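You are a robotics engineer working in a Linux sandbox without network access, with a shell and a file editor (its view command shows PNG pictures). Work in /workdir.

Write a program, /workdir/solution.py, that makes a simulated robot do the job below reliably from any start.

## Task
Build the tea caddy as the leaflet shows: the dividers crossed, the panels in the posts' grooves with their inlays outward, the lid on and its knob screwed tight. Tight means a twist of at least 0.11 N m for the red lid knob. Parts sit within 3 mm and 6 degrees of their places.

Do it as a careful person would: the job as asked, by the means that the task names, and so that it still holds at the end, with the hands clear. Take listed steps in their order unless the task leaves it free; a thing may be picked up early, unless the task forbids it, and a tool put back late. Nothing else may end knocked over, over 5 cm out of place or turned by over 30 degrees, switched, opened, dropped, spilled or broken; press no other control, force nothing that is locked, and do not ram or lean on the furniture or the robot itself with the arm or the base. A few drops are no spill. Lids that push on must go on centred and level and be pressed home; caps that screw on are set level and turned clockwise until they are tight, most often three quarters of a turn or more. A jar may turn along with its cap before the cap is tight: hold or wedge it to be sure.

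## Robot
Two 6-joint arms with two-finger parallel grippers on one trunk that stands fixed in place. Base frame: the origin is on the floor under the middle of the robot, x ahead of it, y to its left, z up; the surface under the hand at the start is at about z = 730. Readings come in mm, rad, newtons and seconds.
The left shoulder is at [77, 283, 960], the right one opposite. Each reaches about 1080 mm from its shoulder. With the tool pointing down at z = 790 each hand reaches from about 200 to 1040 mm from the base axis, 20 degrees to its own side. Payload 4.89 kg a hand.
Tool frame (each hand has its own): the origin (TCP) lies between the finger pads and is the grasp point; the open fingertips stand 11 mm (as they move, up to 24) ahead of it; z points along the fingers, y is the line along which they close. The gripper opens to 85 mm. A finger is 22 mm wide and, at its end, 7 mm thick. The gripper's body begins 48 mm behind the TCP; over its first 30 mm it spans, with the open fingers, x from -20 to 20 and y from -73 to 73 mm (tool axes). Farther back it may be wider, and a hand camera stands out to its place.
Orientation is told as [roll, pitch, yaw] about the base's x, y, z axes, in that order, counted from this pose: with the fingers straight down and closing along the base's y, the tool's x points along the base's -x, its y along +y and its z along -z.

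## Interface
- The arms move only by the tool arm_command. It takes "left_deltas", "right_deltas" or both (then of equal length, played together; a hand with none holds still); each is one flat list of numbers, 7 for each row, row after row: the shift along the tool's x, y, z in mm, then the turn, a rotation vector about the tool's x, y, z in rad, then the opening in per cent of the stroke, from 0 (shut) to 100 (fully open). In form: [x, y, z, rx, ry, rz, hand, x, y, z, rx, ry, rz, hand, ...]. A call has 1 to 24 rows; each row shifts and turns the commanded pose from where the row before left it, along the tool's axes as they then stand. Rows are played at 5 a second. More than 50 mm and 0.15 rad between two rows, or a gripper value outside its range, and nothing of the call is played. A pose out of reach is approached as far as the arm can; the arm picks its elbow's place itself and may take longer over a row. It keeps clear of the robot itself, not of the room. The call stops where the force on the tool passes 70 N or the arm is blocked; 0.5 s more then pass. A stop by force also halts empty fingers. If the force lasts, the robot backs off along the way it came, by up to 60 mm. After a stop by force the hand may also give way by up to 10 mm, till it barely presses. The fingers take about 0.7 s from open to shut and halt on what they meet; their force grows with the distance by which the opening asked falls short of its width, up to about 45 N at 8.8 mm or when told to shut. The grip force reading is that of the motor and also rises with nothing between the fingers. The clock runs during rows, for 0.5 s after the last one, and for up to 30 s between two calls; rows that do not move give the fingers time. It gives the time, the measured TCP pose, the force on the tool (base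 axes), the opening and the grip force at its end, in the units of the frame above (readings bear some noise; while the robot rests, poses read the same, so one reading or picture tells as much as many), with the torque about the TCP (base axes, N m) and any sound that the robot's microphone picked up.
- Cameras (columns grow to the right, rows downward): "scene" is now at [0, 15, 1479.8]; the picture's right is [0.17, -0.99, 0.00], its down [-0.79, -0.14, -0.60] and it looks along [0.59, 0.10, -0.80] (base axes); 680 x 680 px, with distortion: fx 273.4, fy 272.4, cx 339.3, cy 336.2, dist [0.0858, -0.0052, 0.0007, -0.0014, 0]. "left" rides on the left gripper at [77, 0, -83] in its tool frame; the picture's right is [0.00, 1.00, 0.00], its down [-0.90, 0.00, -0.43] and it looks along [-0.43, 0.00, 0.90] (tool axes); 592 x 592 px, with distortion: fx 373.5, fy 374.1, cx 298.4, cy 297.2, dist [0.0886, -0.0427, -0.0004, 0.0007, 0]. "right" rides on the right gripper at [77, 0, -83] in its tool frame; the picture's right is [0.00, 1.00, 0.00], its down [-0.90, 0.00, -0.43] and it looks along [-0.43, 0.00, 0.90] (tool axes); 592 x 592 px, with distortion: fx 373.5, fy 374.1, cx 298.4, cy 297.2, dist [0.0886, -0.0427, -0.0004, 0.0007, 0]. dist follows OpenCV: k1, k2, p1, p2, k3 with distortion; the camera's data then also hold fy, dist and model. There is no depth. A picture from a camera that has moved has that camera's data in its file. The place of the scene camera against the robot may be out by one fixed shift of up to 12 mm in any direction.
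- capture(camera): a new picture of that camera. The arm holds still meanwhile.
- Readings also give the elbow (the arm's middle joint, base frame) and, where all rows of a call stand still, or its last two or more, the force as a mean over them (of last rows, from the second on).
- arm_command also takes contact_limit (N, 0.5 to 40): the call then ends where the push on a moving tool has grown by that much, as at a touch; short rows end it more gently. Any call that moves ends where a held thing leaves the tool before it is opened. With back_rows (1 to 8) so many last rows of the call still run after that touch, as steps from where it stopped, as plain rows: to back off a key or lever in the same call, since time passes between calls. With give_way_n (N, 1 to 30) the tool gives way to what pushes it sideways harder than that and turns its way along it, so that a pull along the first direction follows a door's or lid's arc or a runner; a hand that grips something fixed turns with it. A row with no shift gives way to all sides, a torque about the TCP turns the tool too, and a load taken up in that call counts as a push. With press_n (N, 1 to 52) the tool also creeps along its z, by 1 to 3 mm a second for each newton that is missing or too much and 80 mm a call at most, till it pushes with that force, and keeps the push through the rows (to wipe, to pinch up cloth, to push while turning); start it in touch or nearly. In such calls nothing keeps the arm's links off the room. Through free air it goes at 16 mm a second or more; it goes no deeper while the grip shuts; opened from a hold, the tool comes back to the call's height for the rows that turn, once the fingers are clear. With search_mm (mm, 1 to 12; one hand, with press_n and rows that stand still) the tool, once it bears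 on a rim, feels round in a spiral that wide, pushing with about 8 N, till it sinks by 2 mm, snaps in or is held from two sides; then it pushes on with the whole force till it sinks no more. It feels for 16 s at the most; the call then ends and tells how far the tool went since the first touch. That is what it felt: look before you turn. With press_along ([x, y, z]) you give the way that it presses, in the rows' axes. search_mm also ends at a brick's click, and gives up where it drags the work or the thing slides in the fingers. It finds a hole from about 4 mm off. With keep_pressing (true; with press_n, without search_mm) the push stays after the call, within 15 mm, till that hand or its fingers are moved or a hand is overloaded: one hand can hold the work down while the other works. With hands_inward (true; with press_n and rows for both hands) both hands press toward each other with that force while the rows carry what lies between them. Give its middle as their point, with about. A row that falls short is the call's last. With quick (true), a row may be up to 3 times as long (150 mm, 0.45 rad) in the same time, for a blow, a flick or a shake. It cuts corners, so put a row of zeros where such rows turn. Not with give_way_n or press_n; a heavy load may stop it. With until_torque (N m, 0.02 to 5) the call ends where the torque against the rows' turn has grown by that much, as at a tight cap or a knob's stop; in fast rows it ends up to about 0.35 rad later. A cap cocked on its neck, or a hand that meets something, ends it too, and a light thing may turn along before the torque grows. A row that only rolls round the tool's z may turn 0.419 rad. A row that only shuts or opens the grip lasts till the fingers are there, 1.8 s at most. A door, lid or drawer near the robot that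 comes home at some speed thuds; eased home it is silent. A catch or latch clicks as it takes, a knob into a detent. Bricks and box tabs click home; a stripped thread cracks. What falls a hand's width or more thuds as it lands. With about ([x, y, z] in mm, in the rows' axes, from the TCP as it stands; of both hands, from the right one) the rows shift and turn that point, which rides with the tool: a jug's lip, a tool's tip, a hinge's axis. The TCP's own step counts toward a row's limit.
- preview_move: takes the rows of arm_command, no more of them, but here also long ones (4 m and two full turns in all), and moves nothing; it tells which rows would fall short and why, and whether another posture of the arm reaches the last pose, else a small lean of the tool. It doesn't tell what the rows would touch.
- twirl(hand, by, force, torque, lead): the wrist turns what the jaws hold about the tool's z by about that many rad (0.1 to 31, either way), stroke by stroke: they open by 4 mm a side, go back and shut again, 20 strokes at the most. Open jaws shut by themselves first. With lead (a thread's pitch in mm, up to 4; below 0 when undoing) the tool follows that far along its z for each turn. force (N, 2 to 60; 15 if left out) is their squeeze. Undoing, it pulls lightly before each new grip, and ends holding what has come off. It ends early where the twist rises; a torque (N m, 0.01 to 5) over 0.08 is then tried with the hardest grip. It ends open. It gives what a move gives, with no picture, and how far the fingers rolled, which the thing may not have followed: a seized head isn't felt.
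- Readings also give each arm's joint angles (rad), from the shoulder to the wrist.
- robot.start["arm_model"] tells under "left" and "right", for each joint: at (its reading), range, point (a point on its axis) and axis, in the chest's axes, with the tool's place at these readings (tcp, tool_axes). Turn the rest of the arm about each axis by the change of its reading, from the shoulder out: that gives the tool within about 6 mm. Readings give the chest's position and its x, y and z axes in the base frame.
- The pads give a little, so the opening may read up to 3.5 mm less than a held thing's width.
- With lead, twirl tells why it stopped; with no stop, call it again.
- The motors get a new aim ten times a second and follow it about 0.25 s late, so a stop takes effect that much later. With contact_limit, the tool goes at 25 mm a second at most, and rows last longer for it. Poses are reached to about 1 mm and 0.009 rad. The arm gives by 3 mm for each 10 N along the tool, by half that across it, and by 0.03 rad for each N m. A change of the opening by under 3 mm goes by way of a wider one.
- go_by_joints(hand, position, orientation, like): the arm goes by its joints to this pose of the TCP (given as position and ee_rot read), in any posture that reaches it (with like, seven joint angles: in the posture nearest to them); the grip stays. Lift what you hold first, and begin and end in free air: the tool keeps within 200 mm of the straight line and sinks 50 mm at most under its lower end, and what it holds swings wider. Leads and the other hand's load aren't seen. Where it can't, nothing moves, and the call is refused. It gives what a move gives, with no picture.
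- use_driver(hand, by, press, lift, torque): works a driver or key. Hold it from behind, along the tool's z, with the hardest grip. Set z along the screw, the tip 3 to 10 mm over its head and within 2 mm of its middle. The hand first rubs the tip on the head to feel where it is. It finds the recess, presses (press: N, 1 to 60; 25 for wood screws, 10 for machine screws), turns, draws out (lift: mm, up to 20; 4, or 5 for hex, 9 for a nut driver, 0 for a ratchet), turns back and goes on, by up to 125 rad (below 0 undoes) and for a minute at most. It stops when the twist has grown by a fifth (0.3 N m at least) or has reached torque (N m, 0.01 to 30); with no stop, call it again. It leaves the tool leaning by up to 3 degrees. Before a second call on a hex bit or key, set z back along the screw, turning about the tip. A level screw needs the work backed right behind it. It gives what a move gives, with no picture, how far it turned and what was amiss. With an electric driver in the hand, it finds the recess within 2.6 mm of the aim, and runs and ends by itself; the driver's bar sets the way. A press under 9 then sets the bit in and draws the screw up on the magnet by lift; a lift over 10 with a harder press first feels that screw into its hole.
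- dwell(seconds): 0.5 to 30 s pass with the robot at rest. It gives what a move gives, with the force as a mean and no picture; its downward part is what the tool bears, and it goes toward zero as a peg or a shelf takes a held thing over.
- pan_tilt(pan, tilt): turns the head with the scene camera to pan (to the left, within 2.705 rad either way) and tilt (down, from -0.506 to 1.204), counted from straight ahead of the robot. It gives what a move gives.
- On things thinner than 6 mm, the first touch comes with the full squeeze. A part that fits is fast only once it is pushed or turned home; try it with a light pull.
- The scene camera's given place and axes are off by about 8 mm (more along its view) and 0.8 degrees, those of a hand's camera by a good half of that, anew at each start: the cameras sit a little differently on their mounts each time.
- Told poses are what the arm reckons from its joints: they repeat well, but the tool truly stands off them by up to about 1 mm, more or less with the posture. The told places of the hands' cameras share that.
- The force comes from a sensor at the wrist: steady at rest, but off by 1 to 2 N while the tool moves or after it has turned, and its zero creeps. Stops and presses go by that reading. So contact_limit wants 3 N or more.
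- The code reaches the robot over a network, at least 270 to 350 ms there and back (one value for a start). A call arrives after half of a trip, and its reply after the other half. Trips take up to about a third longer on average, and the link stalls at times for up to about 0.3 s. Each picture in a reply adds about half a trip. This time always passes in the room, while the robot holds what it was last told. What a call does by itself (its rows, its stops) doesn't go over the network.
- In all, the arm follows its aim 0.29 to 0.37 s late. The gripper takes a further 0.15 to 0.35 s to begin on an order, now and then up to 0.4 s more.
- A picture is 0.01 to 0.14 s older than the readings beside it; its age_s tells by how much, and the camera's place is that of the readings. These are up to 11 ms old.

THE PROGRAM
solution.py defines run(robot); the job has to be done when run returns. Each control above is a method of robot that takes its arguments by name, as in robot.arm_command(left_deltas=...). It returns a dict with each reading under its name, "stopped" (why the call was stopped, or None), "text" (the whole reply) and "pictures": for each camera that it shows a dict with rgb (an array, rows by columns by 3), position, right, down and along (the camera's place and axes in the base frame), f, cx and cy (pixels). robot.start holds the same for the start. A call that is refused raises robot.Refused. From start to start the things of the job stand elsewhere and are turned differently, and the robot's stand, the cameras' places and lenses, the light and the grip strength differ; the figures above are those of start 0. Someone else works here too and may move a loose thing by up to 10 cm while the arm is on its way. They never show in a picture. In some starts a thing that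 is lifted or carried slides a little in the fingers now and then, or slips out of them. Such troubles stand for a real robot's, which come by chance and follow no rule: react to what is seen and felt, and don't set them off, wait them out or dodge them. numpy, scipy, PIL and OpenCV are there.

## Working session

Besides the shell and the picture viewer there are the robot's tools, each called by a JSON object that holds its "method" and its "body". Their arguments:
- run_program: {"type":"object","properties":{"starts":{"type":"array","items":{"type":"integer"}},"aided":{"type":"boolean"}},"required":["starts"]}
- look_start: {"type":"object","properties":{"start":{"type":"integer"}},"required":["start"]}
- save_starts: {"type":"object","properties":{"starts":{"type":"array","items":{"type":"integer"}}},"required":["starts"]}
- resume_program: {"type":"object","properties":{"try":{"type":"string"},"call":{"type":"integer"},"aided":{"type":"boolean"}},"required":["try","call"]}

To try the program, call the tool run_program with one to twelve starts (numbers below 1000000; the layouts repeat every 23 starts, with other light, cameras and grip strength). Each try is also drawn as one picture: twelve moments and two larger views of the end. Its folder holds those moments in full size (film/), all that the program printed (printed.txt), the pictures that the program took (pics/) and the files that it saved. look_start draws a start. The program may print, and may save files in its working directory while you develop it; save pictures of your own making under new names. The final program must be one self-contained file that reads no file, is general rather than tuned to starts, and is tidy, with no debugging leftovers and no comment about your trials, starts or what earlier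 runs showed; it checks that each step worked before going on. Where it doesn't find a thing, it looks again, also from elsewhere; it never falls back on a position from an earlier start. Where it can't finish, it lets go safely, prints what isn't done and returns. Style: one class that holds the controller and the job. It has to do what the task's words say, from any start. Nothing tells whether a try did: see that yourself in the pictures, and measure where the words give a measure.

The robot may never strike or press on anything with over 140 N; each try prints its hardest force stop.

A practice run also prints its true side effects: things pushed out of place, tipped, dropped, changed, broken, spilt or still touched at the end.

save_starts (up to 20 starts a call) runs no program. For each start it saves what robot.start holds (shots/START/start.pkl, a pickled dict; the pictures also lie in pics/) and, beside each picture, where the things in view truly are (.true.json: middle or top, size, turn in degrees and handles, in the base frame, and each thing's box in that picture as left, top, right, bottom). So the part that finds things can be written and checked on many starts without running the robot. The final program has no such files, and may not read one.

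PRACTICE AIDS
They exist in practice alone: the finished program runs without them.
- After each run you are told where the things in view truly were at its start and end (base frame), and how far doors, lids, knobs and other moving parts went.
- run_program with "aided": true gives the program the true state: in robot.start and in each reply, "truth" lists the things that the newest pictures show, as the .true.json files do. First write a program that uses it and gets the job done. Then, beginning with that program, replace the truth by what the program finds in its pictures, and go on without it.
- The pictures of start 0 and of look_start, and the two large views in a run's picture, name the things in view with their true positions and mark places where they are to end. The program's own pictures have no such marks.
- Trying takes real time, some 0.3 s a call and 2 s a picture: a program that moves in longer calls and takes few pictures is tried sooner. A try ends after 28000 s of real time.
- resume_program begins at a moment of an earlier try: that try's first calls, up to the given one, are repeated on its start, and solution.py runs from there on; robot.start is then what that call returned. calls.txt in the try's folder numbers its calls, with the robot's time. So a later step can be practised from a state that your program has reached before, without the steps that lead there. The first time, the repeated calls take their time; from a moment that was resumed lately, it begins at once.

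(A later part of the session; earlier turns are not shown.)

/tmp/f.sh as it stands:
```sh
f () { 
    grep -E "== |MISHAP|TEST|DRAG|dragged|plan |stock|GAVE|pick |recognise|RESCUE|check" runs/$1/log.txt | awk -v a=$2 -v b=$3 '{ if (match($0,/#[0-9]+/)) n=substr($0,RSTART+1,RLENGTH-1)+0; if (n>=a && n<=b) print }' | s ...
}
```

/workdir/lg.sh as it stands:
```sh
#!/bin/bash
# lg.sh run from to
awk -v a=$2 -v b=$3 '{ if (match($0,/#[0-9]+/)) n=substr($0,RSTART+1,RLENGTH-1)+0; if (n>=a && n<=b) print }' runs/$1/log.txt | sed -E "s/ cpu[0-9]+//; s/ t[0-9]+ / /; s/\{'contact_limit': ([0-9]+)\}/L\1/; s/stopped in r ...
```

{"method": "run_program", "body": {"starts": [100,104,105,106,109,110], "aided": true}}

```text
start 100: the program ran to its end; ended at 1421 s after 615 calls; force stops 0; side effects: none; picture: runs/018_start100/film.png
truly, at the start (base frame, mm): grooved corner post middle [605.0, 330.0, 763.0], turned 172.0 degrees; inlaid side panel middle [788.0, 407.0, 767.0], turned -135.0 degrees; slotted divider middle [887.0, 506.0, 759.0], turned -135.0 degrees; grooved corner post middle [600.0, -48.0, 772.0], turned 16.0 degrees; inlaid side panel middle [837.0, 358.0, 767.0], turned -135.0 degrees; slotted divider middle [936.0, 457.0, 759.0], turned -135.0 degrees; grooved corner post middle [690.0, 90.0, 750.0], turned -20.0 degrees; inlaid side panel middle [885.0, 310.0, 767.0], turned -135.0 degrees; slotted divider middle [984.0, 409.0, 759.0], turned -135.0 degrees; grooved corner post middle [524.0, 182.0, 772.0], turned 102.0 degrees; inlaid side panel middle [933.0, 262.0, 767.0], turned -135.0 degrees; slotted divider middle [1032.0, 361.0, 759.0], turned -135.0 degrees; veneered caddy lid middle [573.0, 71.0, 756.0],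 turned -135.0 degrees; red lid knob middle [776.0, -21.0, 745.0], turned -34.0 degrees; caddy base middle [704.0, 230.0, 749.0], turned -135.0 degrees; caddy parts board middle [732.0, 202.0, 740.0], turned -135.0 degrees
truly, at the end (base frame, mm): grooved corner post middle [705.0, 315.0, 778.0], turned -135.0 degrees; grooved corner post middle [618.0, 230.0, 778.0], turned -46.0 degrees; inlaid side panel middle [661.0, 272.0, 783.0], turned -136.0 degrees; grooved corner post middle [703.0, 144.0, 778.0], turned 44.0 degrees; inlaid side panel middle [661.0, 187.0, 783.0], turned -45.0 degrees; veneered caddy lid middle [704.0, 230.0, 822.0], turned -135.0 degrees; red lid knob middle [704.0, 230.0, 848.0], turned -18.0 degrees; rough oak board middle [643.0, -615.0, 791.0], turned 45.0 degrees
a lower divider: the divider slipped out of the fingers
an upper divider: the divider slipped out of the fingers
a post: the post slipped out of the fingers
a panel: the panel slipped out of the fingers
a panel: the panel slipped out of the fingers
The caddy is built.

start 104: the program ran to its end; ended at 1788 s after 748 calls; force stops 0; side effects: none; picture: runs/018_start104/film.png
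truly, at the start (base frame, mm): grooved corner post middle [573.0, 219.0, 763.0], turned 40.0 degrees; inlaid side panel middle [824.0, 371.0, 767.0], turned -135.0 degrees; slotted divider middle [923.0, 470.0, 759.0], turned -135.0 degrees; grooved corner post middle [879.0, 45.0, 763.0], turned -119.0 degrees; inlaid side panel middle [872.0, 323.0, 767.0], turned -135.0 degrees; slotted divider middle [971.0, 422.0, 759.0], turned -135.0 degrees; grooved corner post middle [707.0, 372.0, 763.0], turned 37.0 degrees; inlaid side panel middle [920.0, 275.0, 767.0], turned -135.0 degrees; slotted divider middle [1019.0, 374.0, 759.0], turned -135.0 degrees; grooved corner post middle [578.0, 154.0, 772.0], turned -25.0 degrees; inlaid side panel middle [968.0, 227.0, 767.0], turned -135.0 degrees; slotted divider middle [1067.0, 326.0, 759.0], turned -135.0 degrees; veneered caddy lid middle [669.0, -58.0, 756.0], turned 31.0 degrees; red lid knob middle [421.0, 4.0, 754.0], turned -119.0 degrees; caddy leaflet middle [931.0, -122.0, 863.0], turned -140.0 degrees; caddy base middle [739.0, 194.0, 749.0], turned -135.0 degrees
truly, at the end (base frame, mm): grooved corner post middle [654.0, 195.0, 778.0], turned -45.0 degrees; grooved corner post middle [739.0, 109.0, 778.0], turned 45.0 degrees; grooved corner post middle [739.0, 279.0, 778.0], turned -134.0 degrees; inlaid side panel middle [697.0, 237.0, 783.0], turned -136.0 degrees; inlaid side panel middle [697.0, 151.0, 783.0], turned -45.0 degrees; veneered caddy lid middle [739.0, 194.0, 822.0], turned 45.0 degrees; red lid knob middle [739.0, 194.0, 848.0], turned -94.0 degrees; rough oak board middle [679.0, -651.0, 791.0], turned 45.0 degrees
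a lower divider: the divider slipped out of the fingers
an upper divider: the divider slipped out of the fingers
a post: the post slipped out of the fingers
a panel: the panel slipped out of the fingers
a panel: the panel slipped out of the fingers
The caddy is built.

start 105: the program ran to its end; ended at 2194 s after 1054 calls; force stops 0; side effects: none; picture: runs/018_start105/film.png
truly, at the start (base frame, mm): grooved corner post middle [798.0, 484.0, 741.0], turned -116.0 degrees; inlaid side panel middle [824.0, 371.0, 767.0], turned -135.0 degrees; slotted divider middle [923.0, 470.0, 759.0], turned -135.0 degrees; grooved corner post middle [575.0, 203.0, 763.0], turned 37.0 degrees; inlaid side panel middle [872.0, 323.0, 767.0], turned -135.0 degrees; slotted divider middle [971.0, 422.0, 759.0], turned -135.0 degrees; grooved corner post middle [927.0, 48.0, 741.0], turned 73.0 degrees; inlaid side panel middle [920.0, 275.0, 767.0], turned -135.0 degrees; slotted divider middle [1019.0, 374.0, 759.0], turned -135.0 degrees; grooved corner post middle [847.0, -34.0, 763.0], turned -62.0 degrees; inlaid side panel middle [968.0, 227.0, 767.0], turned -135.0 degrees; slotted divider middle [1067.0, 326.0, 759.0], turned -135.0 degrees; veneered caddy lid middle [621.0, -66.0, 756.0], turned 135.0 degrees; red lid knob middle [555.0, 36.0, 754.0], turned 107.0 degrees; caddy base middle [739.0, 194.0, 749.0], turned -135.0 degrees; caddy parts board middle [767.0, 166.0, 740.0], turned -135.0 degrees
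truly, at the end (base frame, mm): grooved corner post middle [739.0, 110.0, 778.0], turned 46.0 degrees; inlaid side panel middle [696.0, 152.0, 783.0], turned 135.0 degrees; slotted divider middle [752.0, 180.0, 775.0], turned -135.0 degrees; grooved corner post middle [739.0, 279.0, 778.0], turned -135.0 degrees; inlaid side panel middle [697.0, 237.0, 783.0], turned -135.0 degrees; slotted divider middle [725.0, 207.0, 775.0], turned -135.0 degrees; grooved corner post middle [824.0, 194.0, 778.0], turned 135.0 degrees; inlaid side panel middle [781.0, 152.0, 783.0], turned 45.0 degrees; slotted divider middle [752.0, 207.0, 775.0], turned 135.0 degrees; grooved corner post middle [654.0, 194.0, 778.0], turned -45.0 degrees; inlaid side panel middle [593.0, -34.0, 765.0], turned -132.0 degrees; slotted divider middle [726.0, 180.0, 775.0], turned 135.0 degrees; veneered caddy lid middle [621.0, -66.0, 756.0], turned 135.0 degrees; red lid knob middle [555.0, 36.0, 754.0], turned 107.0 degrees; rough oak board middle [679.0, -651.0, 791.0], turned 45.0 degrees
a lower divider: the divider slipped out of the fingers
an upper divider: the divider slipped out of the fingers
an upper divider: no way was found to grasp the divider
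a post: the post slipped out of the fingers
a post: the fingers missed the post
a panel: the panel slipped out of the fingers
a panel: the panel has moved
a panel: the panel slipped out of the fingers
a panel: no panel was in sight
a panel: no panel was in sight
a panel: no panel was in sight
a panel: no panel was in sight
a panel: no panel was in sight
a panel: no panel was in sight
a panel: no panel was in sight
a panel: no panel was in sight
a panel: no panel was in sight
a panel: no panel was in sight
Stopped: gave up on a panel
Not done: a panel, the lid, the knob

start 106: the program ran to its end; ended at 1208 s after 532 calls; force stops 1, the hardest at 70 N; side effects: none; picture: runs/018_start106/film.png
truly, at the start (base frame, mm): grooved corner post middle [837.0, -207.0, 763.0], turned -29.0 degrees; inlaid side panel middle [945.0, -270.0, 767.0], turned -180.0 degrees; slotted divider middle [1085.0, -270.0, 759.0], turned -180.0 degrees; grooved corner post middle [614.0, -250.0, 772.0], turned -114.0 degrees; inlaid side panel middle [945.0, -338.0, 767.0], turned -180.0 degrees; slotted divider middle [1085.0, -338.0, 759.0], turned -180.0 degrees; grooved corner post middle [636.0, -411.0, 772.0], turned -165.0 degrees; inlaid side panel middle [945.0, -406.0, 767.0], turned -180.0 degrees; slotted divider middle [1085.0, -406.0, 759.0], turned -180.0 degrees; grooved corner post middle [462.0, -267.0, 772.0], turned -154.0 degrees; inlaid side panel middle [945.0, -474.0, 767.0], turned -180.0 degrees; slotted divider middle [1085.0, -474.0, 759.0], turned -180.0 degrees; veneered caddy lid middle [522.0, -474.0, 756.0], turned 10.0 degrees; red lid knob middle [578.0, -199.0, 745.0], turned 88.0 degrees; caddy leaflet middle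 [706.0, -715.0, 863.0], turned -175.0 degrees; caddy base middle [760.0, -335.0, 749.0], turned -180.0 degrees
truly, at the end (base frame, mm): grooved corner post middle [700.0, -272.0, 778.0], turned -90.0 degrees; inlaid side panel middle [945.0, -266.0, 767.0], turned -180.0 degrees; slotted divider middle [760.0, -351.0, 775.0], turned -179.0 degrees; grooved corner post middle [701.0, -392.0, 778.0], turned 1.0 degrees; inlaid side panel middle [934.0, -371.0, 752.0], turned 146.0 degrees; slotted divider middle [741.0, -332.0, 775.0], turned 90.0 degrees; grooved corner post middle [820.0, -271.0, 778.0], turned 180.0 degrees; inlaid side panel middle [849.0, -303.0, 781.0], turned 160.0 degrees; slotted divider middle [779.0, -332.0, 775.0], turned 91.0 degrees; grooved corner post middle [821.0, -392.0, 778.0], turned 90.0 degrees; inlaid side panel middle [761.0, -392.0, 783.0], turned 0.0 degrees; slotted divider middle [759.0, -313.0, 775.0], turned 0.0 degrees; veneered caddy lid middle [523.0, -472.0, 756.0], turned 10.0 degrees; red lid knob middle [578.0, -199.0, 745.0], turned 88.0 degrees
a lower divider: the divider slipped out of the fingers
a lower divider: the divider slipped out of the fingers
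an upper divider: no way was found to grasp the divider
a post: the post slipped out of the fingers
a panel: the panel slipped out of the fingers
a panel: stopped in row 3 (right hand): the held thing left the tool; the commanded pose is now the measured one
a panel: there is no place to put the panel down
a panel: there is no place to put the panel down
a panel: there is no place to put the panel down
a panel: there is no place to put the panel down
a panel: there is no place to put the panel down
a panel: there is no place to put the panel down
a panel: there is no place to put the panel down
a panel: there is no place to put the panel down
Stopped: gave up on a panel
Not done: a panel, a panel, a panel, the lid, the knob

start 109: the program ran to its end; ended at 2002 s after 859 calls; force stops 0; side effects: none; picture: runs/018_start109/film.png
truly, at the start (base frame, mm): grooved corner post middle [711.0, -7.0, 772.0], turned -80.0 degrees; inlaid side panel middle [824.0, 371.0, 767.0], turned -135.0 degrees; slotted divider middle [923.0, 470.0, 759.0], turned -135.0 degrees; grooved corner post middle [797.0, -42.0, 763.0], turned 87.0 degrees; inlaid side panel middle [872.0, 323.0, 767.0], turned -135.0 degrees; slotted divider middle [971.0, 422.0, 759.0], turned -135.0 degrees; grooved corner post middle [634.0, -74.0, 772.0], turned 102.0 degrees; inlaid side panel middle [920.0, 275.0, 767.0], turned -135.0 degrees; slotted divider middle [1019.0, 374.0, 759.0], turned -135.0 degrees; grooved corner post middle [718.0, -62.0, 772.0], turned 86.0 degrees; inlaid side panel middle [968.0, 227.0, 767.0], turned -135.0 degrees; slotted divider middle [1067.0, 326.0, 759.0], turned -135.0 degrees; veneered caddy lid middle [552.0, 88.0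, 756.0], turned 72.0 degrees; red lid knob middle [462.0, -31.0, 754.0], turned -92.0 degrees; caddy base middle [739.0, 194.0, 749.0], turned -135.0 degrees; caddy parts board middle [767.0, 166.0, 740.0], turned -135.0 degrees
truly, at the end (base frame, mm): grooved corner post middle [740.0, 280.0, 778.0], turned -135.0 degrees; grooved corner post middle [654.0, 195.0, 778.0], turned -45.0 degrees; inlaid side panel middle [697.0, 238.0, 783.0], turned -135.0 degrees; grooved corner post middle [739.0, 110.0, 778.0], turned 45.0 degrees; inlaid side panel middle [697.0, 152.0, 783.0], turned -46.0 degrees; veneered caddy lid middle [740.0, 195.0, 822.0], turned 45.0 degrees; red lid knob middle [740.0, 195.0, 848.0], turned -78.0 degrees; rough oak board middle [679.0, -651.0, 791.0], turned 45.0 degrees
an upper divider: the divider slipped out of the fingers
an upper divider: the divider slipped out of the fingers
an upper divider: the divider slipped out of the fingers
a post: the post slipped out of the fingers
a panel: the panel slipped out of the fingers
a panel: the fingers missed the panel
a panel: the panel slipped out of the fingers
a panel: the fingers missed the panel
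a panel: the panel slipped out of the fingers
a panel: the panel slipped out of the fingers
The caddy is built.

start 110: the program ran to its end; ended at 1597 s after 692 calls; force stops 0; side effects: none; picture: runs/018_start110/film.png
truly, at the start (base frame, mm): grooved corner post middle [754.0, -31.0, 772.0], turned 108.0 degrees; inlaid side panel middle [824.0, 371.0, 767.0], turned -135.0 degrees; slotted divider middle [923.0, 470.0, 759.0], turned -135.0 degrees; grooved corner post middle [629.0, 311.0, 763.0], turned 110.0 degrees; inlaid side panel middle [872.0, 323.0, 767.0], turned -135.0 degrees; slotted divider middle [971.0, 422.0, 759.0], turned -135.0 degrees; grooved corner post middle [754.0, 57.0, 772.0], turned 60.0 degrees; inlaid side panel middle [920.0, 275.0, 767.0], turned -135.0 degrees; slotted divider middle [1019.0, 374.0, 759.0], turned -135.0 degrees; grooved corner post middle [833.0, -8.0, 763.0], turned -42.0 degrees; inlaid side panel middle [968.0, 227.0, 767.0], turned -135.0 degrees; slotted divider middle [1067.0, 326.0, 759.0], turned -135.0 degrees; veneered caddy lid middle [529.0, 61.0, 756.0], turned -107.0 degrees; red lid knob middle [364.0, -32.0, 745.0], turned 81.0 degrees; caddy base middle [739.0, 194.0, 749.0], turned -135.0 degrees; caddy parts board middle [767.0, 166.0, 740.0], turned -135.0 degrees
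truly, at the end (base frame, mm): grooved corner post middle [737.0, 109.0, 778.0], turned 44.0 degrees; inlaid side panel middle [697.0, 238.0, 783.0], turned -136.0 degrees; grooved corner post middle [654.0, 196.0, 778.0], turned -46.0 degrees; inlaid side panel middle [695.0, 152.0, 783.0], turned -46.0 degrees; grooved corner post middle [740.0, 279.0, 778.0], turned -136.0 degrees; veneered caddy lid middle [740.0, 194.0, 822.0], turned -135.0 degrees; red lid knob middle [740.0, 194.0, 848.0], turned 109.0 degrees; rough oak board middle [679.0, -651.0, 791.0], turned 45.0 degrees
an upper divider: the divider slipped out of the fingers
an upper divider: no way was found to grasp the divider
an upper divider: the divider slipped out of the fingers
an upper divider: the panel has moved
a post: the post slipped out of the fingers
a panel: the panel slipped out of the fingers
a panel: the panel has moved
a panel: the panel slipped out of the fingers
The caddy is built.
```

```bash
cd /workdir; source /tmp/f.sh; f 018_start106 400 600 | head -30;  grep -n "force" runs/018_start106/log.txt | grep -v "changed by" | head; grep -E "force drag|DRAG|dragged" -A1 runs/018_start*/log.txt | grep -v "^--" | sed -E 's/runs.018_start//; s/ t[0-9]+ cpu[0-9]+//; s/ +/ /g; s/log.txt//' | cut -c1-200 | head -40
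```

```text
 #414 check [0.3 -0.2 -0.1] [-0.1 -0.0 -0.2] True
#414 == 7 a post
 #418 recognise post 2 [297.9 -67.7 16.8] [0.0 0.2 26.2] up [-0. 0. 1.] seen True q 0.4 c 0.8 TRUTH d [0.5 0.4 0.9] yaw -154.0 tilt 0
 #418 pick post [297.9 -67.7 16.8] [0.0 0.2 26.2] final w 22 tcp [0. 0. 35.] lean 0>0
 #425 TEST DROP at [133.2 -8.6 108.3] [-0.0 0.2 26.0]
 #428 MISHAP Mishap('the post slipped out of the fingers')
 #432 recognise post 6 [103.5 2.4 17.0] [-0.0 -0.2 25.7] up [0. -0. 1.] seen True q 0.4 c 0.8 TRUTH d [0.8 0.3 1.1] yaw -154.0 tilt 0
 #436 recognise post 6 [103.7 2.3 16.9] [-0.0 0.1 25.7] up [-0. -0. 1.] seen True q 0.4 c 0.8 TRUTH d [0.7 0.4 1.] yaw -154.0 tilt 0
 #436 pick post [103.7 2.3 16.9] [-0.0 0.1 25.7] final w 22 tcp [0. 0. 35.] lean 0>0
 #457 check [-0.2 0.0 0.3] [0.1 -0.0 0.1] True
#457 == 8 a panel
 #457 pick panel [380.1 295.2 2.5] [0.2 -0.2 -45.2] REST [240. -42. 12.] [0. 0. -15.0] w 7.0 tcp [-0. -0. 35.] lean 0>0
 #472 recognise panel 6 [239.4 -42.5 11.9] [-0.3 0.0 -14.9] up [-0. -0.0 1.] seen True q 0.3 c 0.7 TRUTH d [-0. 0.2 0.9] yaw 165.0 tilt 0
 #476 recognise panel 6 [239.3 -42.4 11.7] [-0.2 -0.0 -14.9] up [0. -0. 1.] seen True q 0.3 c 0.8 TRUTH d [0. 0.1 0.7] yaw 165.0 tilt 0
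 #476 pick panel [239.3 -42.4 11.7] [-0.2 -0.0 -14.9] final w 7.0 tcp [0. -0. 35.] lean 0>0
 #498 check [-0.2 0.2 0.2] [0.3 -0.5 -0.] True
#498 == 9 a panel
 #498 pick panel [-184.9 71.1 11.7] [0.4 -0.0 -0.1] final w 7.0 tcp [0. -0. 35.] lean 0>0
 #505 TEST DROP at [-24.0 -43.3 102.9] [0.3 0.2 -0.0]
 #508 MISHAP Mishap('the panel slipped out of the fingers')
 #512 recognise panel 8 [-80.1 -25.0 30.0] [17.2 -20.3 -18.5] up [0.2 0.3 0.8] seen True q 0.2 c 0.7 TRUTH d [-4.4 -0.1 5.1] yaw 159.0 tilt 33
 #516 recognise panel 8 [-85.0 -22.1 29.6] [17.3 -22.4 -15.9] up [0.3 0.3 0.8] seen True q 0.1 c 0.6 TRUTH d [0.5 -3.1 4.6] yaw 159.0 tilt 33
 #520 recognise panel 6 [-81.9 -23.4 30.7] [18.8 -22.0 -15.5] up [0.3 0.3 0.8] seen True q 0.2 c 0.7 TRUTH d [-2.6 -1.8 5.8] yaw 159.0 tilt 33
 #520 plan False 0s
 #520 RESCUE True
 #520 pick panel [-81.9 -23.4 30.7] [18.8 -22.0 -15.5] REST [240. -42. 27.2] [27.9 -9.8 43.1] w 27.85094883962723 tcp [-55. -0. -1.] lean 0>0
 #526 MISHAP Mishap('stopped in row 3 (right hand): the held thing left the tool; the commanded pose is now the measured one')
 #527 MISHAP Mishap('there is no place to put the panel down')
 #527 MISHAP Mishap('there is no place to put the panel down')
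 #527 MISHAP Mishap('there is no place to put the panel down')
64:   #115 t264 cpu60 TEST force drag
68:      #119 arm_command stopped in row 4 (right hand): the force on the tool passed its limit at 70 N (the readings are from after the stop); the commanded pose is now the measured one ['stops so far: 1, the hardest at 70 N']
69:      #119 t286 cpu61 play 7 {'press_n': 5} F [1.5, 1.8, 1.5] gap 0.0 stopped in row 4 (right hand): the force on the tool passed its limit  tool [-12.42  22.85  -0.23] [-0.11 -0.11 -0.12]
100/: #396 TEST force drag
100/- #396 pick panel [-185. 71.13 11.7 ] [0.36 0.06 0. ] final w 7.0 tcp [ 0. 0. 35.] lean 0>0 roll 43>46 reach 725>514
100/: #439 DRAG panel [-137.06 -100.15 -9.81] [106.87 -0.05 0.4 ]
100/- #441 play 24 {'contact_limit': 4} F [0.6, 0.1, 1.0] gap 0.0 stopped in row 20 (left hand): the force on the tool changed by as muc tool [ -1.19 -0.02 -13.19] [-0.11 0. 0.11]
100/: #443 dragged to [-166.03 -107.91 -9.81] [106.87 -0.05 0.4 ]
100/- #447 recognise panel 7 [-148.26 -104.95 -12.69] [89.91 -0.31 0.29] up [0.01 1. 0. ] seen True q 0.46 c 0.76 TRUTH d [ 0.6 -0.4 0.1] yaw -135.0 tilt 90
104/: #174 TEST force drag
104/: #174 DRAG divider [214.56 -23.14 -14.12] [-79.52 49.33 -49.68]
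104/- #177 play 25 {'contact_limit': 4} F [0.4, -0.7, 0.8] gap 0.0 stopped in row 22 (left hand): the force on the tool changed by as muc tool [ -0.7 0.05 -11.1 ] [ 0. -0.12 -0.11]
104/: #179 dragged to [184.56 -23.14 -14.12] [-79.52 49.33 -49.68]
104/- #183 recognise divider 6 [198.71 -20.49 -14.2 ] [-79.83 49.41 -49.34] up [-0. -1. -0.] seen True q 0.43 c 0.83 TRUTH d [ 1.1 -0.3 0.1] yaw 161.0 tilt 90
105/: #173 TEST force drag
105/- #173 plan False 0s
105/: #173 DRAG divider [-288.63 116.77 -6.89] [-87.01 22.88 -12.22]
105/- #173 MISHAP Mishap('no way was found to grasp the divider')
106/: #115 TEST force drag
106/- #115 plan False 0s
106/: #115 DRAG divider [-127.76 114.26 -6.96] [ -5.81 139.06 -105.89]
106/- #118 play 23 {'contact_limit': 4} F [-0.1, 0.5, 0.4] gap 0.0 stopped in row 20 (right hand): the force on the tool changed by as mu tool [ -0.36 -0.28 -11.5 ] [ 0.06 -0. 0.06]
106/: #120 dragged to [-97.76 114.26 -6.96] [ -5.81 139.06 -105.89]
106/- #121 arm_command None ['stops so far: 1, the hardest at 70 N']
106/: #276 DRAG divider [-382.6 -13.84 6.51] [-178.25 -17.71 -15.05]
106/- #276 MISHAP Mishap('no way was found to grasp the divider')
109/: #86 TEST force drag
109/- #86 pick divider [-325.03 139.04 4.63] [-179.5 0.25 0.02] REST [440. -2. -5.] [127.2 127.35 0. ] w 5.0 tcp [ 39. -0. -23.] lean 38>37 roll -136>-1 reach 803>746
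109/: #133 DRAG divider [315.45 89.85 -13.4 ] [ -13.11 120.26 -120.95]
109/- #135 play 24 {'contact_limit': 4} F [0.2, -0.4, 1.1] gap 0.0 stopped in row 23 (left hand): the force on the tool changed by as muc tool [-0.47 0.45 -8.4 ] [ 0.23 -0.06 -0. ]
109/: #137 dragged to [323.22 60.87 -13.4 ] [ -13.11 120.26 -120.95]
109/- #141 recognise divider 6 [320.03 72.78 -13.98] [ -13.52 120.47 -120.58] up [ 0. -1. 0.] seen True q 0.46 c 0.83 TRUTH d [ 0.1 -1.3 0.9] yaw -122.0 tilt 90
109/: #516 DRAG panel [ -28.38 -120.8 -15.64] [101.24 -6.78 -8.12]
109/- #519 play 25 {'contact_limit': 4} F [-0.2, 0.7, 1.9] gap 0.0 stopped in row 22 (left hand): the force on the tool changed by as muc tool [ 0.41 -0.33 -12.7 ] [-0.11 -0.11 0.11]
109/: #521 dragged to [ -57.36 -113.03 -15.64] [101.24 -6.78 -8.12]
109/- #525 recognise panel 7 [ -56.17 -115.04 -14.38] [102.99 -6.85 -8.43] up [-0.04 0.97 -0.23] seen True q 0.48 c 0.78 TRUTH d [ 0.8 -0.6 0.5] yaw -144.0 tilt 103
110/: #89 TEST force drag
110/- #89 pick divider [-324.88 138.87 4.22] [-179.53 0.11 0.04] REST [320. 118. 4.] [ 23.49 178.46 0. ] w 5.0 tcp [ 39. -0. -23.] lean 38>37 roll -136>46 reach 803>727
110/: #153 DRAG divider [-246.81 93.59 -8.22] [-80.87 -19.27 16.87]
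110/- #153 MISHAP Mishap('no way was found to grasp the divider')
```

```bash
cd /workdir; export OMP_NUM_THREADS=1; ./lg.sh 018_start106 520 528 220 | head -12; source /tmp/f.sh; f 018_start105 700 900 | cut -c1-180 | head -50
```

```text
 #520 recognise panel 6 [-81.99 -23.42 30.78] [18.82 -22.03 -15.57] up [0.32 0.36 0.88] seen True q 0.27 c 0.72 TRUTH d [-2.6 -1.8 5.8] yaw 159.0 tilt 33
 #520 plan False 0s
 #520 RESCUE True
 #520 pick panel [-81.99 -23.42 30.78] [18.82 -22.03 -15.57] REST [240. -42. 27.24] [27.9 -9.88 43.13] w 27.845094883962723 tcp [-55. -0. -1.] lean 0>0 roll -17>37 reach 727>410
 #521 arm_command None ['stops so far: 1, the hardest at 70 N']
 #522 track panel [-2.06 -4.49 2.57] [-0.79 -0.58 -1.63] seen True SHIFT n 153 q 0.20 TRUTH d [1.1 2.3 5.8] yaw 159.0 tilt 33
 #523 arm_command None ['stops so far: 1, the hardest at 70 N']
 #524 arm_command None ['stops so far: 1, the hardest at 70 N']
 #524 play 17 L7 F [-0.2, 0.1, 0.0] gap 41.6 tool [-0.69 0.16 -0.5] [-0. 0.11 -0.]
 #525 arm_command None ['stops so far: 1, the hardest at 70 N']
 #525 gap 14.7
 #526 arm_command stopped in row 3 (right hand): the held thing left the tool; the commanded pose is now the measured one ['stops so far: 1, the hardest at 70 N']
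 #712 recognise panel 6 [159.8 -60.7 -12.4] [-0.9 -127.0 127.0] up [-0. -1. 0.] seen True q 0.4 c 0.8 TRUTH d [-0. 0.7 0.5] yaw -135.0 tilt 90
 #716 recognise panel 6 [159.5 -60.4 -13.0] [-89.8 0.2 -0.6] up [0. -1. 0.] seen True q 0.4 c 0.9 TRUTH d [0.4 0.7 -0.2] yaw -135.0 tilt 90
 #716 pick panel [159.5 -60.4 -13.0] [-89.8 0.2 -0.6] REST [440. -82. 29.5] [58.1 -75.7 58.1] w 56.0 tcp [14. -20. 0.] lean 45>45
 #740 recognise panel 8 [441.2 -82.1 29.2] [58.0 -75.8 58.1] up [1. -0. -0.] seen True q 0.2 c 0.4 TRUTH d [-0.2 -0.1 0.1] yaw 30.0 tilt 90
 #744 recognise panel 7 [441.1 -82.2 28.8] [58.1 -75.8 58.2] up [1. -0. -0.] seen True q 0.3 c 0.4 TRUTH d [-0.1 0. -0.3] yaw 30.0 tilt 90
 #744 pick panel [441.1 -82.2 28.8] [58.1 -75.8 58.2] REST [440. 78. 3.] [127.3 -127.2 -0.] w 7.0 tcp [56. 0. -30.] lean 45>45
 #760 recognise panel 6 [439.0 78.6 2.5] [127.1 -126.9 -0.5] up [-0. 0.0 -1.] seen True q 0.2 c 0.3 
 #764 recognise panel 6 [439.1 78.8 2.6] [0.1 0.1 90.0] up [-0. 0. 1.] seen True q 0.2 c 0.6 
 #764 pick panel [439.1 78.8 2.6] [0.1 0.1 90.0] final w 7.0 tcp [-0. 0. 35.] lean 0>0
 #783 check [-0.0 0.3 0.0] [0.4 -0.0 0.1] True
#783 == 11 a panel
 #801 recognise lid 1 [267.9 101.5 0.6] [0.1 -0.2 90.2] up [0. -0. 1.] seen True q 0.3 c 0.6 TRUTH d [0.3 -0.5 -0.5] yaw 135.0 tilt 0
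 #801 recognise panel 1 [-655.5 357.9 -21.3] [-55.2 36.0 -73.1] up [0.1 -0.8 0.4] seen True q 0.2 c 0.2 TRUTH d [674.8 252.8 -49.4] yaw 45.0 tilt 0
 #801 recognise knob 3 [242.1 -17.5 -0.9] [-0.6 -0.3 173.0] up [-0.0 -0. 1.] seen True q 0.4 c 0.8 TRUTH d [0.4 -0. -0.1] yaw 107.0 tilt 0
#801 stock: missing [] leaflet [2.4 305.8]
 #801 MISHAP Mishap('no panel was in sight')
 #801 plan False 0s
 #819 recognise lid 1 [267.8 101.6 0.8] [0.0 0.0 90.3] up [0. 0. 1.] seen True q 0.3 c 0.6 TRUTH d [0.4 -0.5 -0.3] yaw 135.0 tilt 0
 #819 recognise panel 1 [-657.3 43.1 -22.9] [-71.6 16.4 -55.5] up [0.3 -0.8 0.3] seen False q 0.2 c -0.4 TRUTH d [453.5 476.8 -51.1] yaw 45.0 tilt 0
 #819 recognise panel 4 [-503.0 51.2 -4.7] [38.3 -33.1 -86.6] up [-0.0 0.7 0.7] seen False q -0.0 c 0.7 TRUTH d [350.1 362. -32.9] yaw 45.0 tilt 0
 #819 recognise knob 3 [241.9 -17.6 -0.9] [-0.0 0.6 -102.3] up [-0.0 -0.0 1.] seen True q 0.4 c 0.8 TRUTH d [0.4 0.1 -0.1] yaw 107.0 tilt 0
#819 stock: missing ['panel'] leaflet [-12.2 302.6]
 #837 recognise lid 1 [267.8 101.5 0.6] [0.0 -0.1 90.3] up [0. -0. 1.] seen True q 0.3 c 0.6 TRUTH d [0.3 -0.5 -0.5] yaw 135.0 tilt 0
 #837 recognise panel 1 [-656.0 332.4 -21.4] [-88.5 -91.7 56.6] up [-0.0 -0.8 -0.4] seen True q 0.1 c 0.1 TRUTH d [657.1 271.2 -49.6] yaw 45.0 tilt 0
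 #837 recognise knob 3 [241.8 -17.5 -1.1] [0.2 -0.5 28.0] up [0.0 0. 1.] seen True q 0.4 c 0.7 TRUTH d [0.5 0.2 -0.3] yaw 107.0 tilt 0
#837 stock: missing [] leaflet [-10.3 304.1]
 #837 MISHAP Mishap('no panel was in sight')
 #837 plan False 0s
 #855 recognise lid 1 [267.8 101.4 0.7] [0.1 -0. 90.3] up [0. 0. 1.] seen True q 0.3 c 0.6 TRUTH d [0.3 -0.4 -0.4] yaw 135.0 tilt 0
 #855 recognise panel 1 [-560.2 319.1 1.9] [23.3 -80.4 -136.6] up [-0.0 0.8 0.4] seen False q 0.0 c 0.3 TRUTH d [579.9 213. -26.2] yaw 45.0 tilt 0
 #855 recognise panel 4 [-536.4 304.7 20.9] [137.2 39.7 16.9] up [0.0 0.6 -0.7] seen False q 0.0 c 0.3 TRUTH d [552.9 206.2 -7.2] yaw 45.0 tilt 0
 #855 recognise knob 3 [242.1 -17.7 -0.6] [0.1 -0.7 103.9] up [0.0 -0.0 1.] seen True q 0.4 c 0.8 TRUTH d [0.2 0.1 0.2] yaw 107.0 tilt 0
#855 stock: missing ['panel'] leaflet [35.5 301.4]
 #873 recognise lid 1 [267.9 101.3 0.6] [0.4 -0.3 90.2] up [0.0 0. 1.] seen True q 0.3 c 0.5 TRUTH d [0.1 -0.4 -0.5] yaw 135.0 tilt 0
 #873 recognise panel 1 [405.5 280.4 -23.1] [5.5 118.3 132.5] up [0.0 0.9 0.1] seen False q -0.1 c 0.4 TRUTH d [57.4 -256.4 -33.3] yaw -132.0 tilt 105
 #873 recognise panel 4 [346.9 207.1 7.1] [-10.2 -52.9 -164.5] up [0.1 0.5 0.8] seen False q -0.1 c 0.4 TRUTH d [47.1 -163.1 -2.9] yaw -132.0 tilt 105
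 #873 recognise knob 3 [242.1 -17.5 -1.0] [-0.0 0.6 -78.7] up [-0.0 -0.0 1.] seen True q 0.4 c 0.9 TRUTH d [0.4 -0. -0.1] yaw 107.0 tilt 0
#873 stock: missing ['panel'] leaflet [-1.2 306.2]
 #873 MISHAP Mishap('no panel was in sight')
 #891 recognise lid 1 [267.9 101.3 0.5] [0.4 -0.0 90.3] up [0.0 0. 1.] seen True q 0.3 c 0.6 TRUTH d [0.1 -0.4 -0.5] yaw 135.0 tilt 0
 #891 recognise panel 1 [369.9 472.5 -25.0] [75.4 -134.3 22.0] up [0.4 -0.0 -0.8] seen False q 0.1 c -0.7 TRUTH d [218.3 -367. -35.2] yaw -132.0 tilt 105
 #891 recognise panel 4 [286.6 253.8 22.8] [6.8 78.0 139.9] up [-0.0 0.8 0.5] seen False q -0.1 c 0.3 TRUTH d [122.7 -153.5 12.7] yaw -132.0 tilt 105
 #891 recognise knob 3 [242.1 -17.6 -0.8] [-0.2 0.6 17.7] up [-0.0 -0. 1.] seen True q 0.4 c 0.9 TRUTH d [0.3 -0. -0.] yaw 107.0 tilt 0
#891 stock: missing ['panel'] leaflet [-7.8 306.2]
 #891 MISHAP Mishap('no panel was in sight')
```

```bash
cd /workdir; export OMP_NUM_THREADS=1; source /tmp/f.sh; f 018_start105 560 712 | cut -c1-180 | head -50; python3 rl.py 400 5 018_start105:785f,787f,789f,797f,799f,801f,803f,805f,817f,819f
```

```text
 #566 check [0.1 -0.0 -0.1] [-0.2 0.0 -0.2] True
#566 == 8 a panel
 #566 pick panel [-185.1 -64.9 11.6] [0.1 -0. -0.1] final w 7.0 tcp [0. 0. 35.] lean 0>0
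 #573 TEST DROP at [-179.1 -62.5 102.3] [-0.2 0.1 0.0]
 #577 MISHAP Mishap('the panel slipped out of the fingers')
 #581 recognise panel 7 [-166.4 -25.6 -3.4] [0.2 147.9 -102.5] up [-0. -0.9 -0.3] seen True q 0.4 c 0.7 TRUTH d [0.6 0.4 0.4] yaw -135.0 tilt 70
 #585 recognise panel 6 [-166.5 -25.8 -3.8] [0.4 147.1 -103.5] up [-0. -0.9 -0.3] seen True q 0.4 c 0.8 TRUTH d [0.5 0.6 0.] yaw -135.0 tilt 70
 #585 pick panel [-185.1 3.1 11.7] [0.1 0.1 -0.2] final w 7.0 tcp [0. 0. 35.] lean 0>0
 #587 MISHAP Mishap('the panel has moved')
 #591 recognise panel 7 [-185.1 5.9 11.9] [-8.2 -0.1 -0.1] up [0. -0.1 0.9] seen True q 0.4 c 0.7 TRUTH d [0.2 0.3 -0.2] yaw -135.0 tilt 8
 #595 recognise panel 7 [-185.1 5.9 11.7] [-8.3 -0.1 -0.1] up [0. -0.1 0.9] seen True q 0.4 c 0.8 TRUTH d [0.2 0.3 -0.4] yaw -135.0 tilt 8
 #595 pick panel [-184.8 71.0 11.8] [0.5 0.0 -0.0] final w 7.0 tcp [0. 0. 35.] lean 1>0
 #615 check [0.2 0.4 0.0] [-0.1 -0.1 -0.1] True
#615 == 9 a panel
 #615 pick panel [-185.1 5.9 11.7] [-8.3 -0.1 -0.1] final w 7.0 tcp [0. 0. 35.] lean 8>0
 #638 check [0.5 -0.2 1.0] [-0.6 -0.9 0.0] True
#638 == 10 a panel
 #638 pick panel [-184.7 138.6 12.5] [1.2 -0.3 -0.4] REST [440. 78. 3.] [0. 0. -89.9] w 7.0 tcp [4. -0. 34.] lean 15>15
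 #645 TEST DROP at [231.2 95.1 103.9] [1. -0.3 -0.4]
 #648 MISHAP Mishap('the panel slipped out of the fingers')
 #652 recognise panel 6 [442.3 83.0 -1.6] [52.7 -42.4 -87.8] up [-0.1 0.8 0.4] seen False q -0.0 c 0.0 TRUTH d [-108.2 -142.7 -11.8] yaw -132.0 tilt 106
 #656 recognise panel 6 [392.0 185.2 36.3] [53.4 13.8 169.0] up [0.5 0.1 0.8] seen False q -0.0 c 0.3 TRUTH d [-0.4 -179.5 26.2] yaw -132.0 tilt 106
 #674 recognise lid 1 [267.9 101.3 0.9] [-0.0 0.1 90.3] up [-0. 0. 1.] seen True q 0.3 c 0.5 TRUTH d [0.1 -0.4 -0.2] yaw 135.0 tilt 0
 #674 recognise panel 1 [-695.5 78.1 -42.6] [76.6 -110.9 -85.0] up [-0.2 0.8 -0.3] seen True q 0.3 c 0.1 TRUTH d [447.3 301.1 -36.8] yaw -135.0 tilt 76
 #674 recognise panel 1 [-686.0 143.1 -37.5] [-64.1 29.1 -65.0] up [0.2 -0.8 0.4] seen False q 0.2 c 0.0 TRUTH d [486.5 248.4 -31.6] yaw -135.0 tilt 76
 #674 recognise panel 4 [-503.4 78.1 -2.9] [29.3 -29.6 -83.3] up [0.0 0.6 0.7] seen False q -0.0 c 0.5 TRUTH d [311.4 165.2 2.9] yaw -135.0 tilt 76
 #674 recognise knob 3 [242.1 -17.7 -0.9] [0.0 0.1 -103.1] up [-0. -0. 1.] seen True q 0.4 c 0.8 TRUTH d [0.2 0.1 -0.] yaw 107.0 tilt 0
#674 stock: missing ['panel'] leaflet [-10.4 304.9]
 #674 plan False 0s
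 #692 recognise lid 1 [267.9 101.2 0.7] [0.3 -0.2 90.3] up [0.0 0. 1.] seen True q 0.3 c 0.6 TRUTH d [0. -0.4 -0.4] yaw 135.0 tilt 0
 #692 recognise panel 1 [362.1 512.7 26.9] [-81.4 -46.5 -45.4] up [0.8 -0.5 -0.0] seen False q 0.3 c -0.7 TRUTH d [252.3 -390. 16.8] yaw -132.0 tilt 106
 #692 recognise panel 4 [-166.5 -24.9 -6.6] [-76.7 0.2 0.2] up [-0.0 -0.9 0.2] seen True q 0.4 c 0.8 TRUTH d [0.2 0. -0.8] yaw -135.0 tilt 76
 #692 recognise panel 1 [309.4 490.1 -11.3] [80.2 -58.2 -90.7] up [-0.3 0.9 0.0] seen False q 0.0 c -0.1 TRUTH d [273.6 -336.8 -21.5] yaw -132.0 tilt 106
 #692 recognise panel 4 [410.7 233.0 29.7] [-4.4 33.6 160.7] up [-0.1 0.3 0.9] seen False q -0.0 c 0.3 TRUTH d [20.2 -226.5 19.6] yaw -132.0 tilt 106
 #692 recognise knob 3 [242.2 -17.6 -0.9] [0.3 0.2 126.0] up [0. 0.0 1.] seen True q 0.4 c 0.9 TRUTH d [0.3 -0.1 -0.] yaw 107.0 tilt 0
#692 stock: missing ['panel'] leaflet [-1.9 306.7]
 #692 plan False 0s
 #696 recognise panel 2 [-167.0 -25.3 -6.6] [-75.2 -0.6 -0.2] up [0.0 -0.9 0.2] seen True q 0.4 c 0.7 TRUTH d [0.3 0.7 -0.7] yaw -135.0 tilt 76
 #696 plan False 0s
 #696 RESCUE True
 #696 pick panel [-167.0 -25.3 -6.6] [-75.2 -0.6 -0.2] REST [160. -62. -4.8] [-75.2 -0.6 -0.2] w 55.9618675617154 tcp [44. -11. 3.] lean 0>0
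 #712 recognise panel 6 [159.8 -60.7 -12.4] [-0.9 -127.0 127.0] up [-0. -1. 0.] seen True q 0.4 c 0.8 TRUTH d [-0. 0.7 0.5] yaw -135.0 tilt 90
```

View /workdir/m1.png

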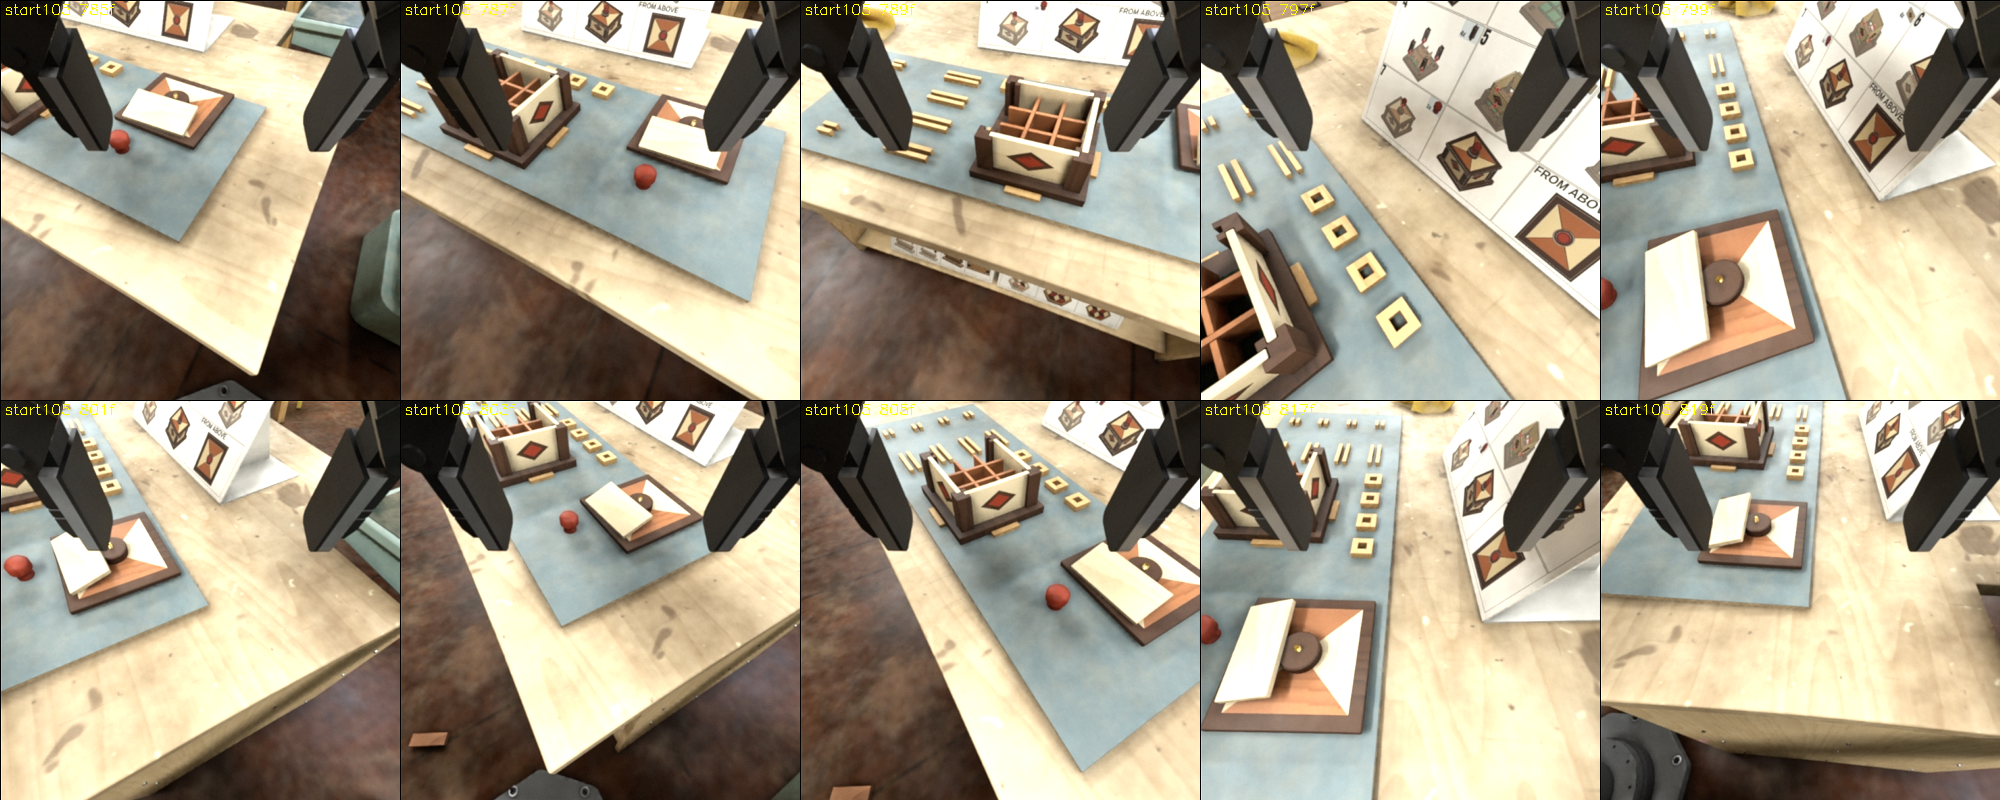

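```bash
cd /workdir; source /tmp/f.sh; f 018_start109 470 700 | grep -v "recognise" | cut -c1-170 | head -30; echo; f 018_start110 140 260 | grep -v recognise | cut -c1-170; echo; f 018_start106 108 135| cut -c1-170; f 018_start106 270 320 | cut -c1-170; grep -h "REST" runs/018_start*/log.txt | grep -E " (39\.5|30\.5|29\.5|38\.5) ?\]" | wc -l
```

```text
 #474 check [-0.4 0.0 0.1] [-0.2 0.2 0.5] True
#474 == 8 a panel
 #474 pick panel [-185.0 -64.9 11.7] [0.1 0.0 -0.1] final w 7.0 tcp [-0. -0. 35.] lean 0>0
 #497 check [0.2 0.2 -0.0] [-0.0 -0.2 -0.0] True
#497 == 9 a panel
 #497 pick panel [-185.1 2.8 12.2] [0.4 -0.2 -0.3] final w 7.0 tcp [0. 0. 35.] lean 0>0
 #505 TEST DROP at [-8. -57.0 102.7] [0.7 -0.0 -0.0]
 #508 MISHAP Mishap('the panel slipped out of the fingers')
 #516 plan False 0s
 #516 RESCUE False
 #516 DRAG panel [-28.3 -120.8 -15.6] [101.2 -6.7 -8.1]
 #521 dragged to [-57.3 -113.0 -15.6] [101.2 -6.7 -8.1]
 #529 plan False 0s
 #529 RESCUE True
 #529 pick panel [-56.3 -115.0 -14.4] [102.9 -6.9 -8.3] REST [140. 78. -4.4] [74.8 -85.7 -70.2] w 56.17140476983355 tcp [-55. 22. -5.] lean 0>0
 #535 MISHAP Mishap('the fingers missed the panel')
 #544 plan False 0s
 #544 RESCUE True
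 #544 pick panel [-66.3 -144.3 -17.3] [20.0 110.2 124.5] REST [320. 98. -7.4] [52.6 81.6 93.6] w 56.4410661734754 tcp [-43. 15. 2.] lean 0>0
 #564 pick panel [-184.8 71.1 12.0] [0.4 0.1 -0.1] final w 7.0 tcp [0. -0. 35.] lean 0>0
 #582 check [-0.4 0.7 -0.0] [0.1 -0.3 -0.0] True
#582 == 10 a panel
 #582 pick panel [-185.0 138.9 12.2] [0.3 0.0 -0.1] REST [440. 158. 3.] [0. 0. -89.9] w 7.0 tcp [4. -0. 34.] lean 15>15
 #602 pick panel [440.2 157.8 2.3] [0.2 -0.0 -89.9] final w 7.0 tcp [0. 0. 35.] lean 0>0
 #631 check [-0.2 0.1 0.2] [-0.0 0.3 0.1] True
#631 == 11 a panel
 #631 pick panel [318.9 99.9 -13.0] [79.8 -49.3 -49.0] REST [320. 98. 38.5] [-58.0 -75.7 -58.0] w 56.0 tcp [14. 20. -0.] lean 45>45
 #639 TEST DROP at [333.0 114.7 118.0] [79.8 -49.0 -48.7]
 #643 MISHAP Mishap('the panel slipped out of the fingers')
 #651 pick panel [348.8 123.5 -13.1] [82.3 -43.5 -43.2] REST [320. 98. 38.5] [-58.0 -75.7 -58.0] w 56.0 tcp [14. 20. -0.] lean 45>45

 #153 check [-0.3 -0.1 -0.0] [-0.0 0. -0.0] True
#153 == 3 an upper divider
 #153 plan False 0s
 #153 DRAG divider [-246.8 93.5 -8.2] [-80.8 -19.2 16.8]
 #153 MISHAP Mishap('no way was found to grasp the divider')
 #161 plan False 0s
 #161 RESCUE True
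 #161 pick divider [-246.7 93.6 -8.1] [-81.3 -19.2 16.6] REST [320. 118. -8.1] [-64.8 -61.2 64.8] w 40.3073336297887 tcp [-46. -21. 2.] lean 30>30
 #168 TEST DROP at [-180.4 92.5 81.2] [-81.4 -19.2 16.8]
 #171 MISHAP Mishap('the divider slipped out of the fingers')
 #183 plan False 0s
 #183 RESCUE True
 #183 pick panel [-184.9 138.9 11.9] [0.2 0.0 -0.1] REST [180. 78. 12.0] [0.2 -0.1 -60.1] w 7.26688854265118 tcp [-49. -0. -0.] lean 30>30
 #185 MISHAP Mishap('the panel has moved')
 #193 plan False 0s
 #193 RESCUE True
 #193 pick panel [-184.8 142.4 11.2] [-7.4 -0.1 -0.1] REST [180. 78. 12.3] [-7.1 2.8 -45.1] w 14.25239557552863 tcp [-49. -0. 1.] lean 30>30
 #212 plan False 0s
 #212 RESCUE True
 #212 pick divider [-160.9 109.2 -8.6] [105.5 3.0 2.1] REST [360. 18. -8.1] [78.6 83.2 63.1] w 43.74830579315396 tcp [44. 15. -4.] lean 0>0
 #231 pick divider [371.2 16.1 3.6] [108.6 143.5 0.1] final w 5.0 tcp [0. 0. -26.] lean 0>0
 #255 check [0.2 0.2 -0.0] [0.0 0.2 -0.2] True
#255 == 4 a post
 #259 pick post [87.2 108.2 16.6] [0.4 0.1 -164.7] final w 22 tcp [-0. 0. 35.] lean 0>0

 #111 recognise divider 7 [-127.8 114.1 -6.8] [-5.8 139.1 -105.8] up [-0.0 -0.9 -0.2] seen True q 0.4 c 0.7 TRUTH d [0.3 0.7 1.2] yaw -174.0 tilt 106
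 #115 recognise divider 7 [-127.7 114.2 -6.9] [-5.8 139.0 -105.8] up [-0.0 -0.9 -0.2] seen True q 0.4 c 0.7 TRUTH d [0.2 0.6 1.1] yaw -174.0 tilt 106
 #115 TEST force drag
 #115 plan False 0s
 #115 DRAG divider [-127.7 114.2 -6.9] [-5.8 139.0 -105.8]
 #120 dragged to [-97.7 114.2 -6.9] [-5.8 139.0 -105.8]
 #124 recognise divider 7 [-124.0 111.6 -7.5] [105.3 2.5 4.1] up [0.0 0.9 -0.2] seen True q 0.4 c 0.7 TRUTH d [0.5 0.2 0.5] yaw -177.0 tilt 106
 #128 recognise divider 7 [-124.3 111.7 -7.8] [105.4 2.6 3.3] up [0.0 0.9 -0.2] seen True q 0.4 c 0.8 TRUTH d [0.8 0.1 0.2] yaw -177.0 tilt 106
 #128 plan False 0s
 #128 RESCUE True
 #128 pick panel [-184.8 139.0 11.7] [0.3 -0.0 -0.0] REST [380. 298. 3.0] [0.2 -0.1 -45.0] w 7.20273052763691 tcp [-46. -0. -0.] lean 15>15
 #276 check [0.1 -0.1 0.0] [0.2 -0.1 -0.0] True
#276 == 3 an upper divider
 #276 plan False 1s
 #276 RESCUE False
 #276 DRAG divider [-382.6 -13.8 6.5] [-178.2 -17.7 -15.0]
 #276 MISHAP Mishap('no way was found to grasp the divider')
 #280 recognise divider 6 [-382.2 -14.1 6.5] [-177.3 -17.7 -14.8] up [0.1 -0. -0.9] seen True q 0.4 c 0.8 TRUTH d [-0.4 0.1 1.6] yaw 12.0 tilt 170
 #284 recognise divider 6 [-382.4 -13.9 6.5] [-16.9 169.6 1.7] up [-0.1 0. -0.9] seen True q 0.4 c 0.9 TRUTH d [-0.2 -0.1 1.5] yaw 12.0 tilt 170
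 #284 pick divider [-382.4 -13.9 6.5] [-16.9 169.6 1.7] REST [100. 238. -5.] [178.4 23.4 0.] w 5.0 tcp [-56. 0. -22.] lean 35>45
 #302 recognise divider 6 [98.9 237.3 -5.2] [23.2 -178.3 -0.6] up [0. 0.0 -1.] seen True q 0.3 c 0.8 
 #306 recognise divider 6 [98.8 237.2 -5.2] [23.2 -178.3 -0.2] up [0. 0. -1.] seen True q 0.4 c 0.9 
 #306 pick divider [98.8 237.2 -5.2] [23.2 -178.3 -0.2] final w 5.0 tcp [0. 0. -26.] lean 0>0
21
```

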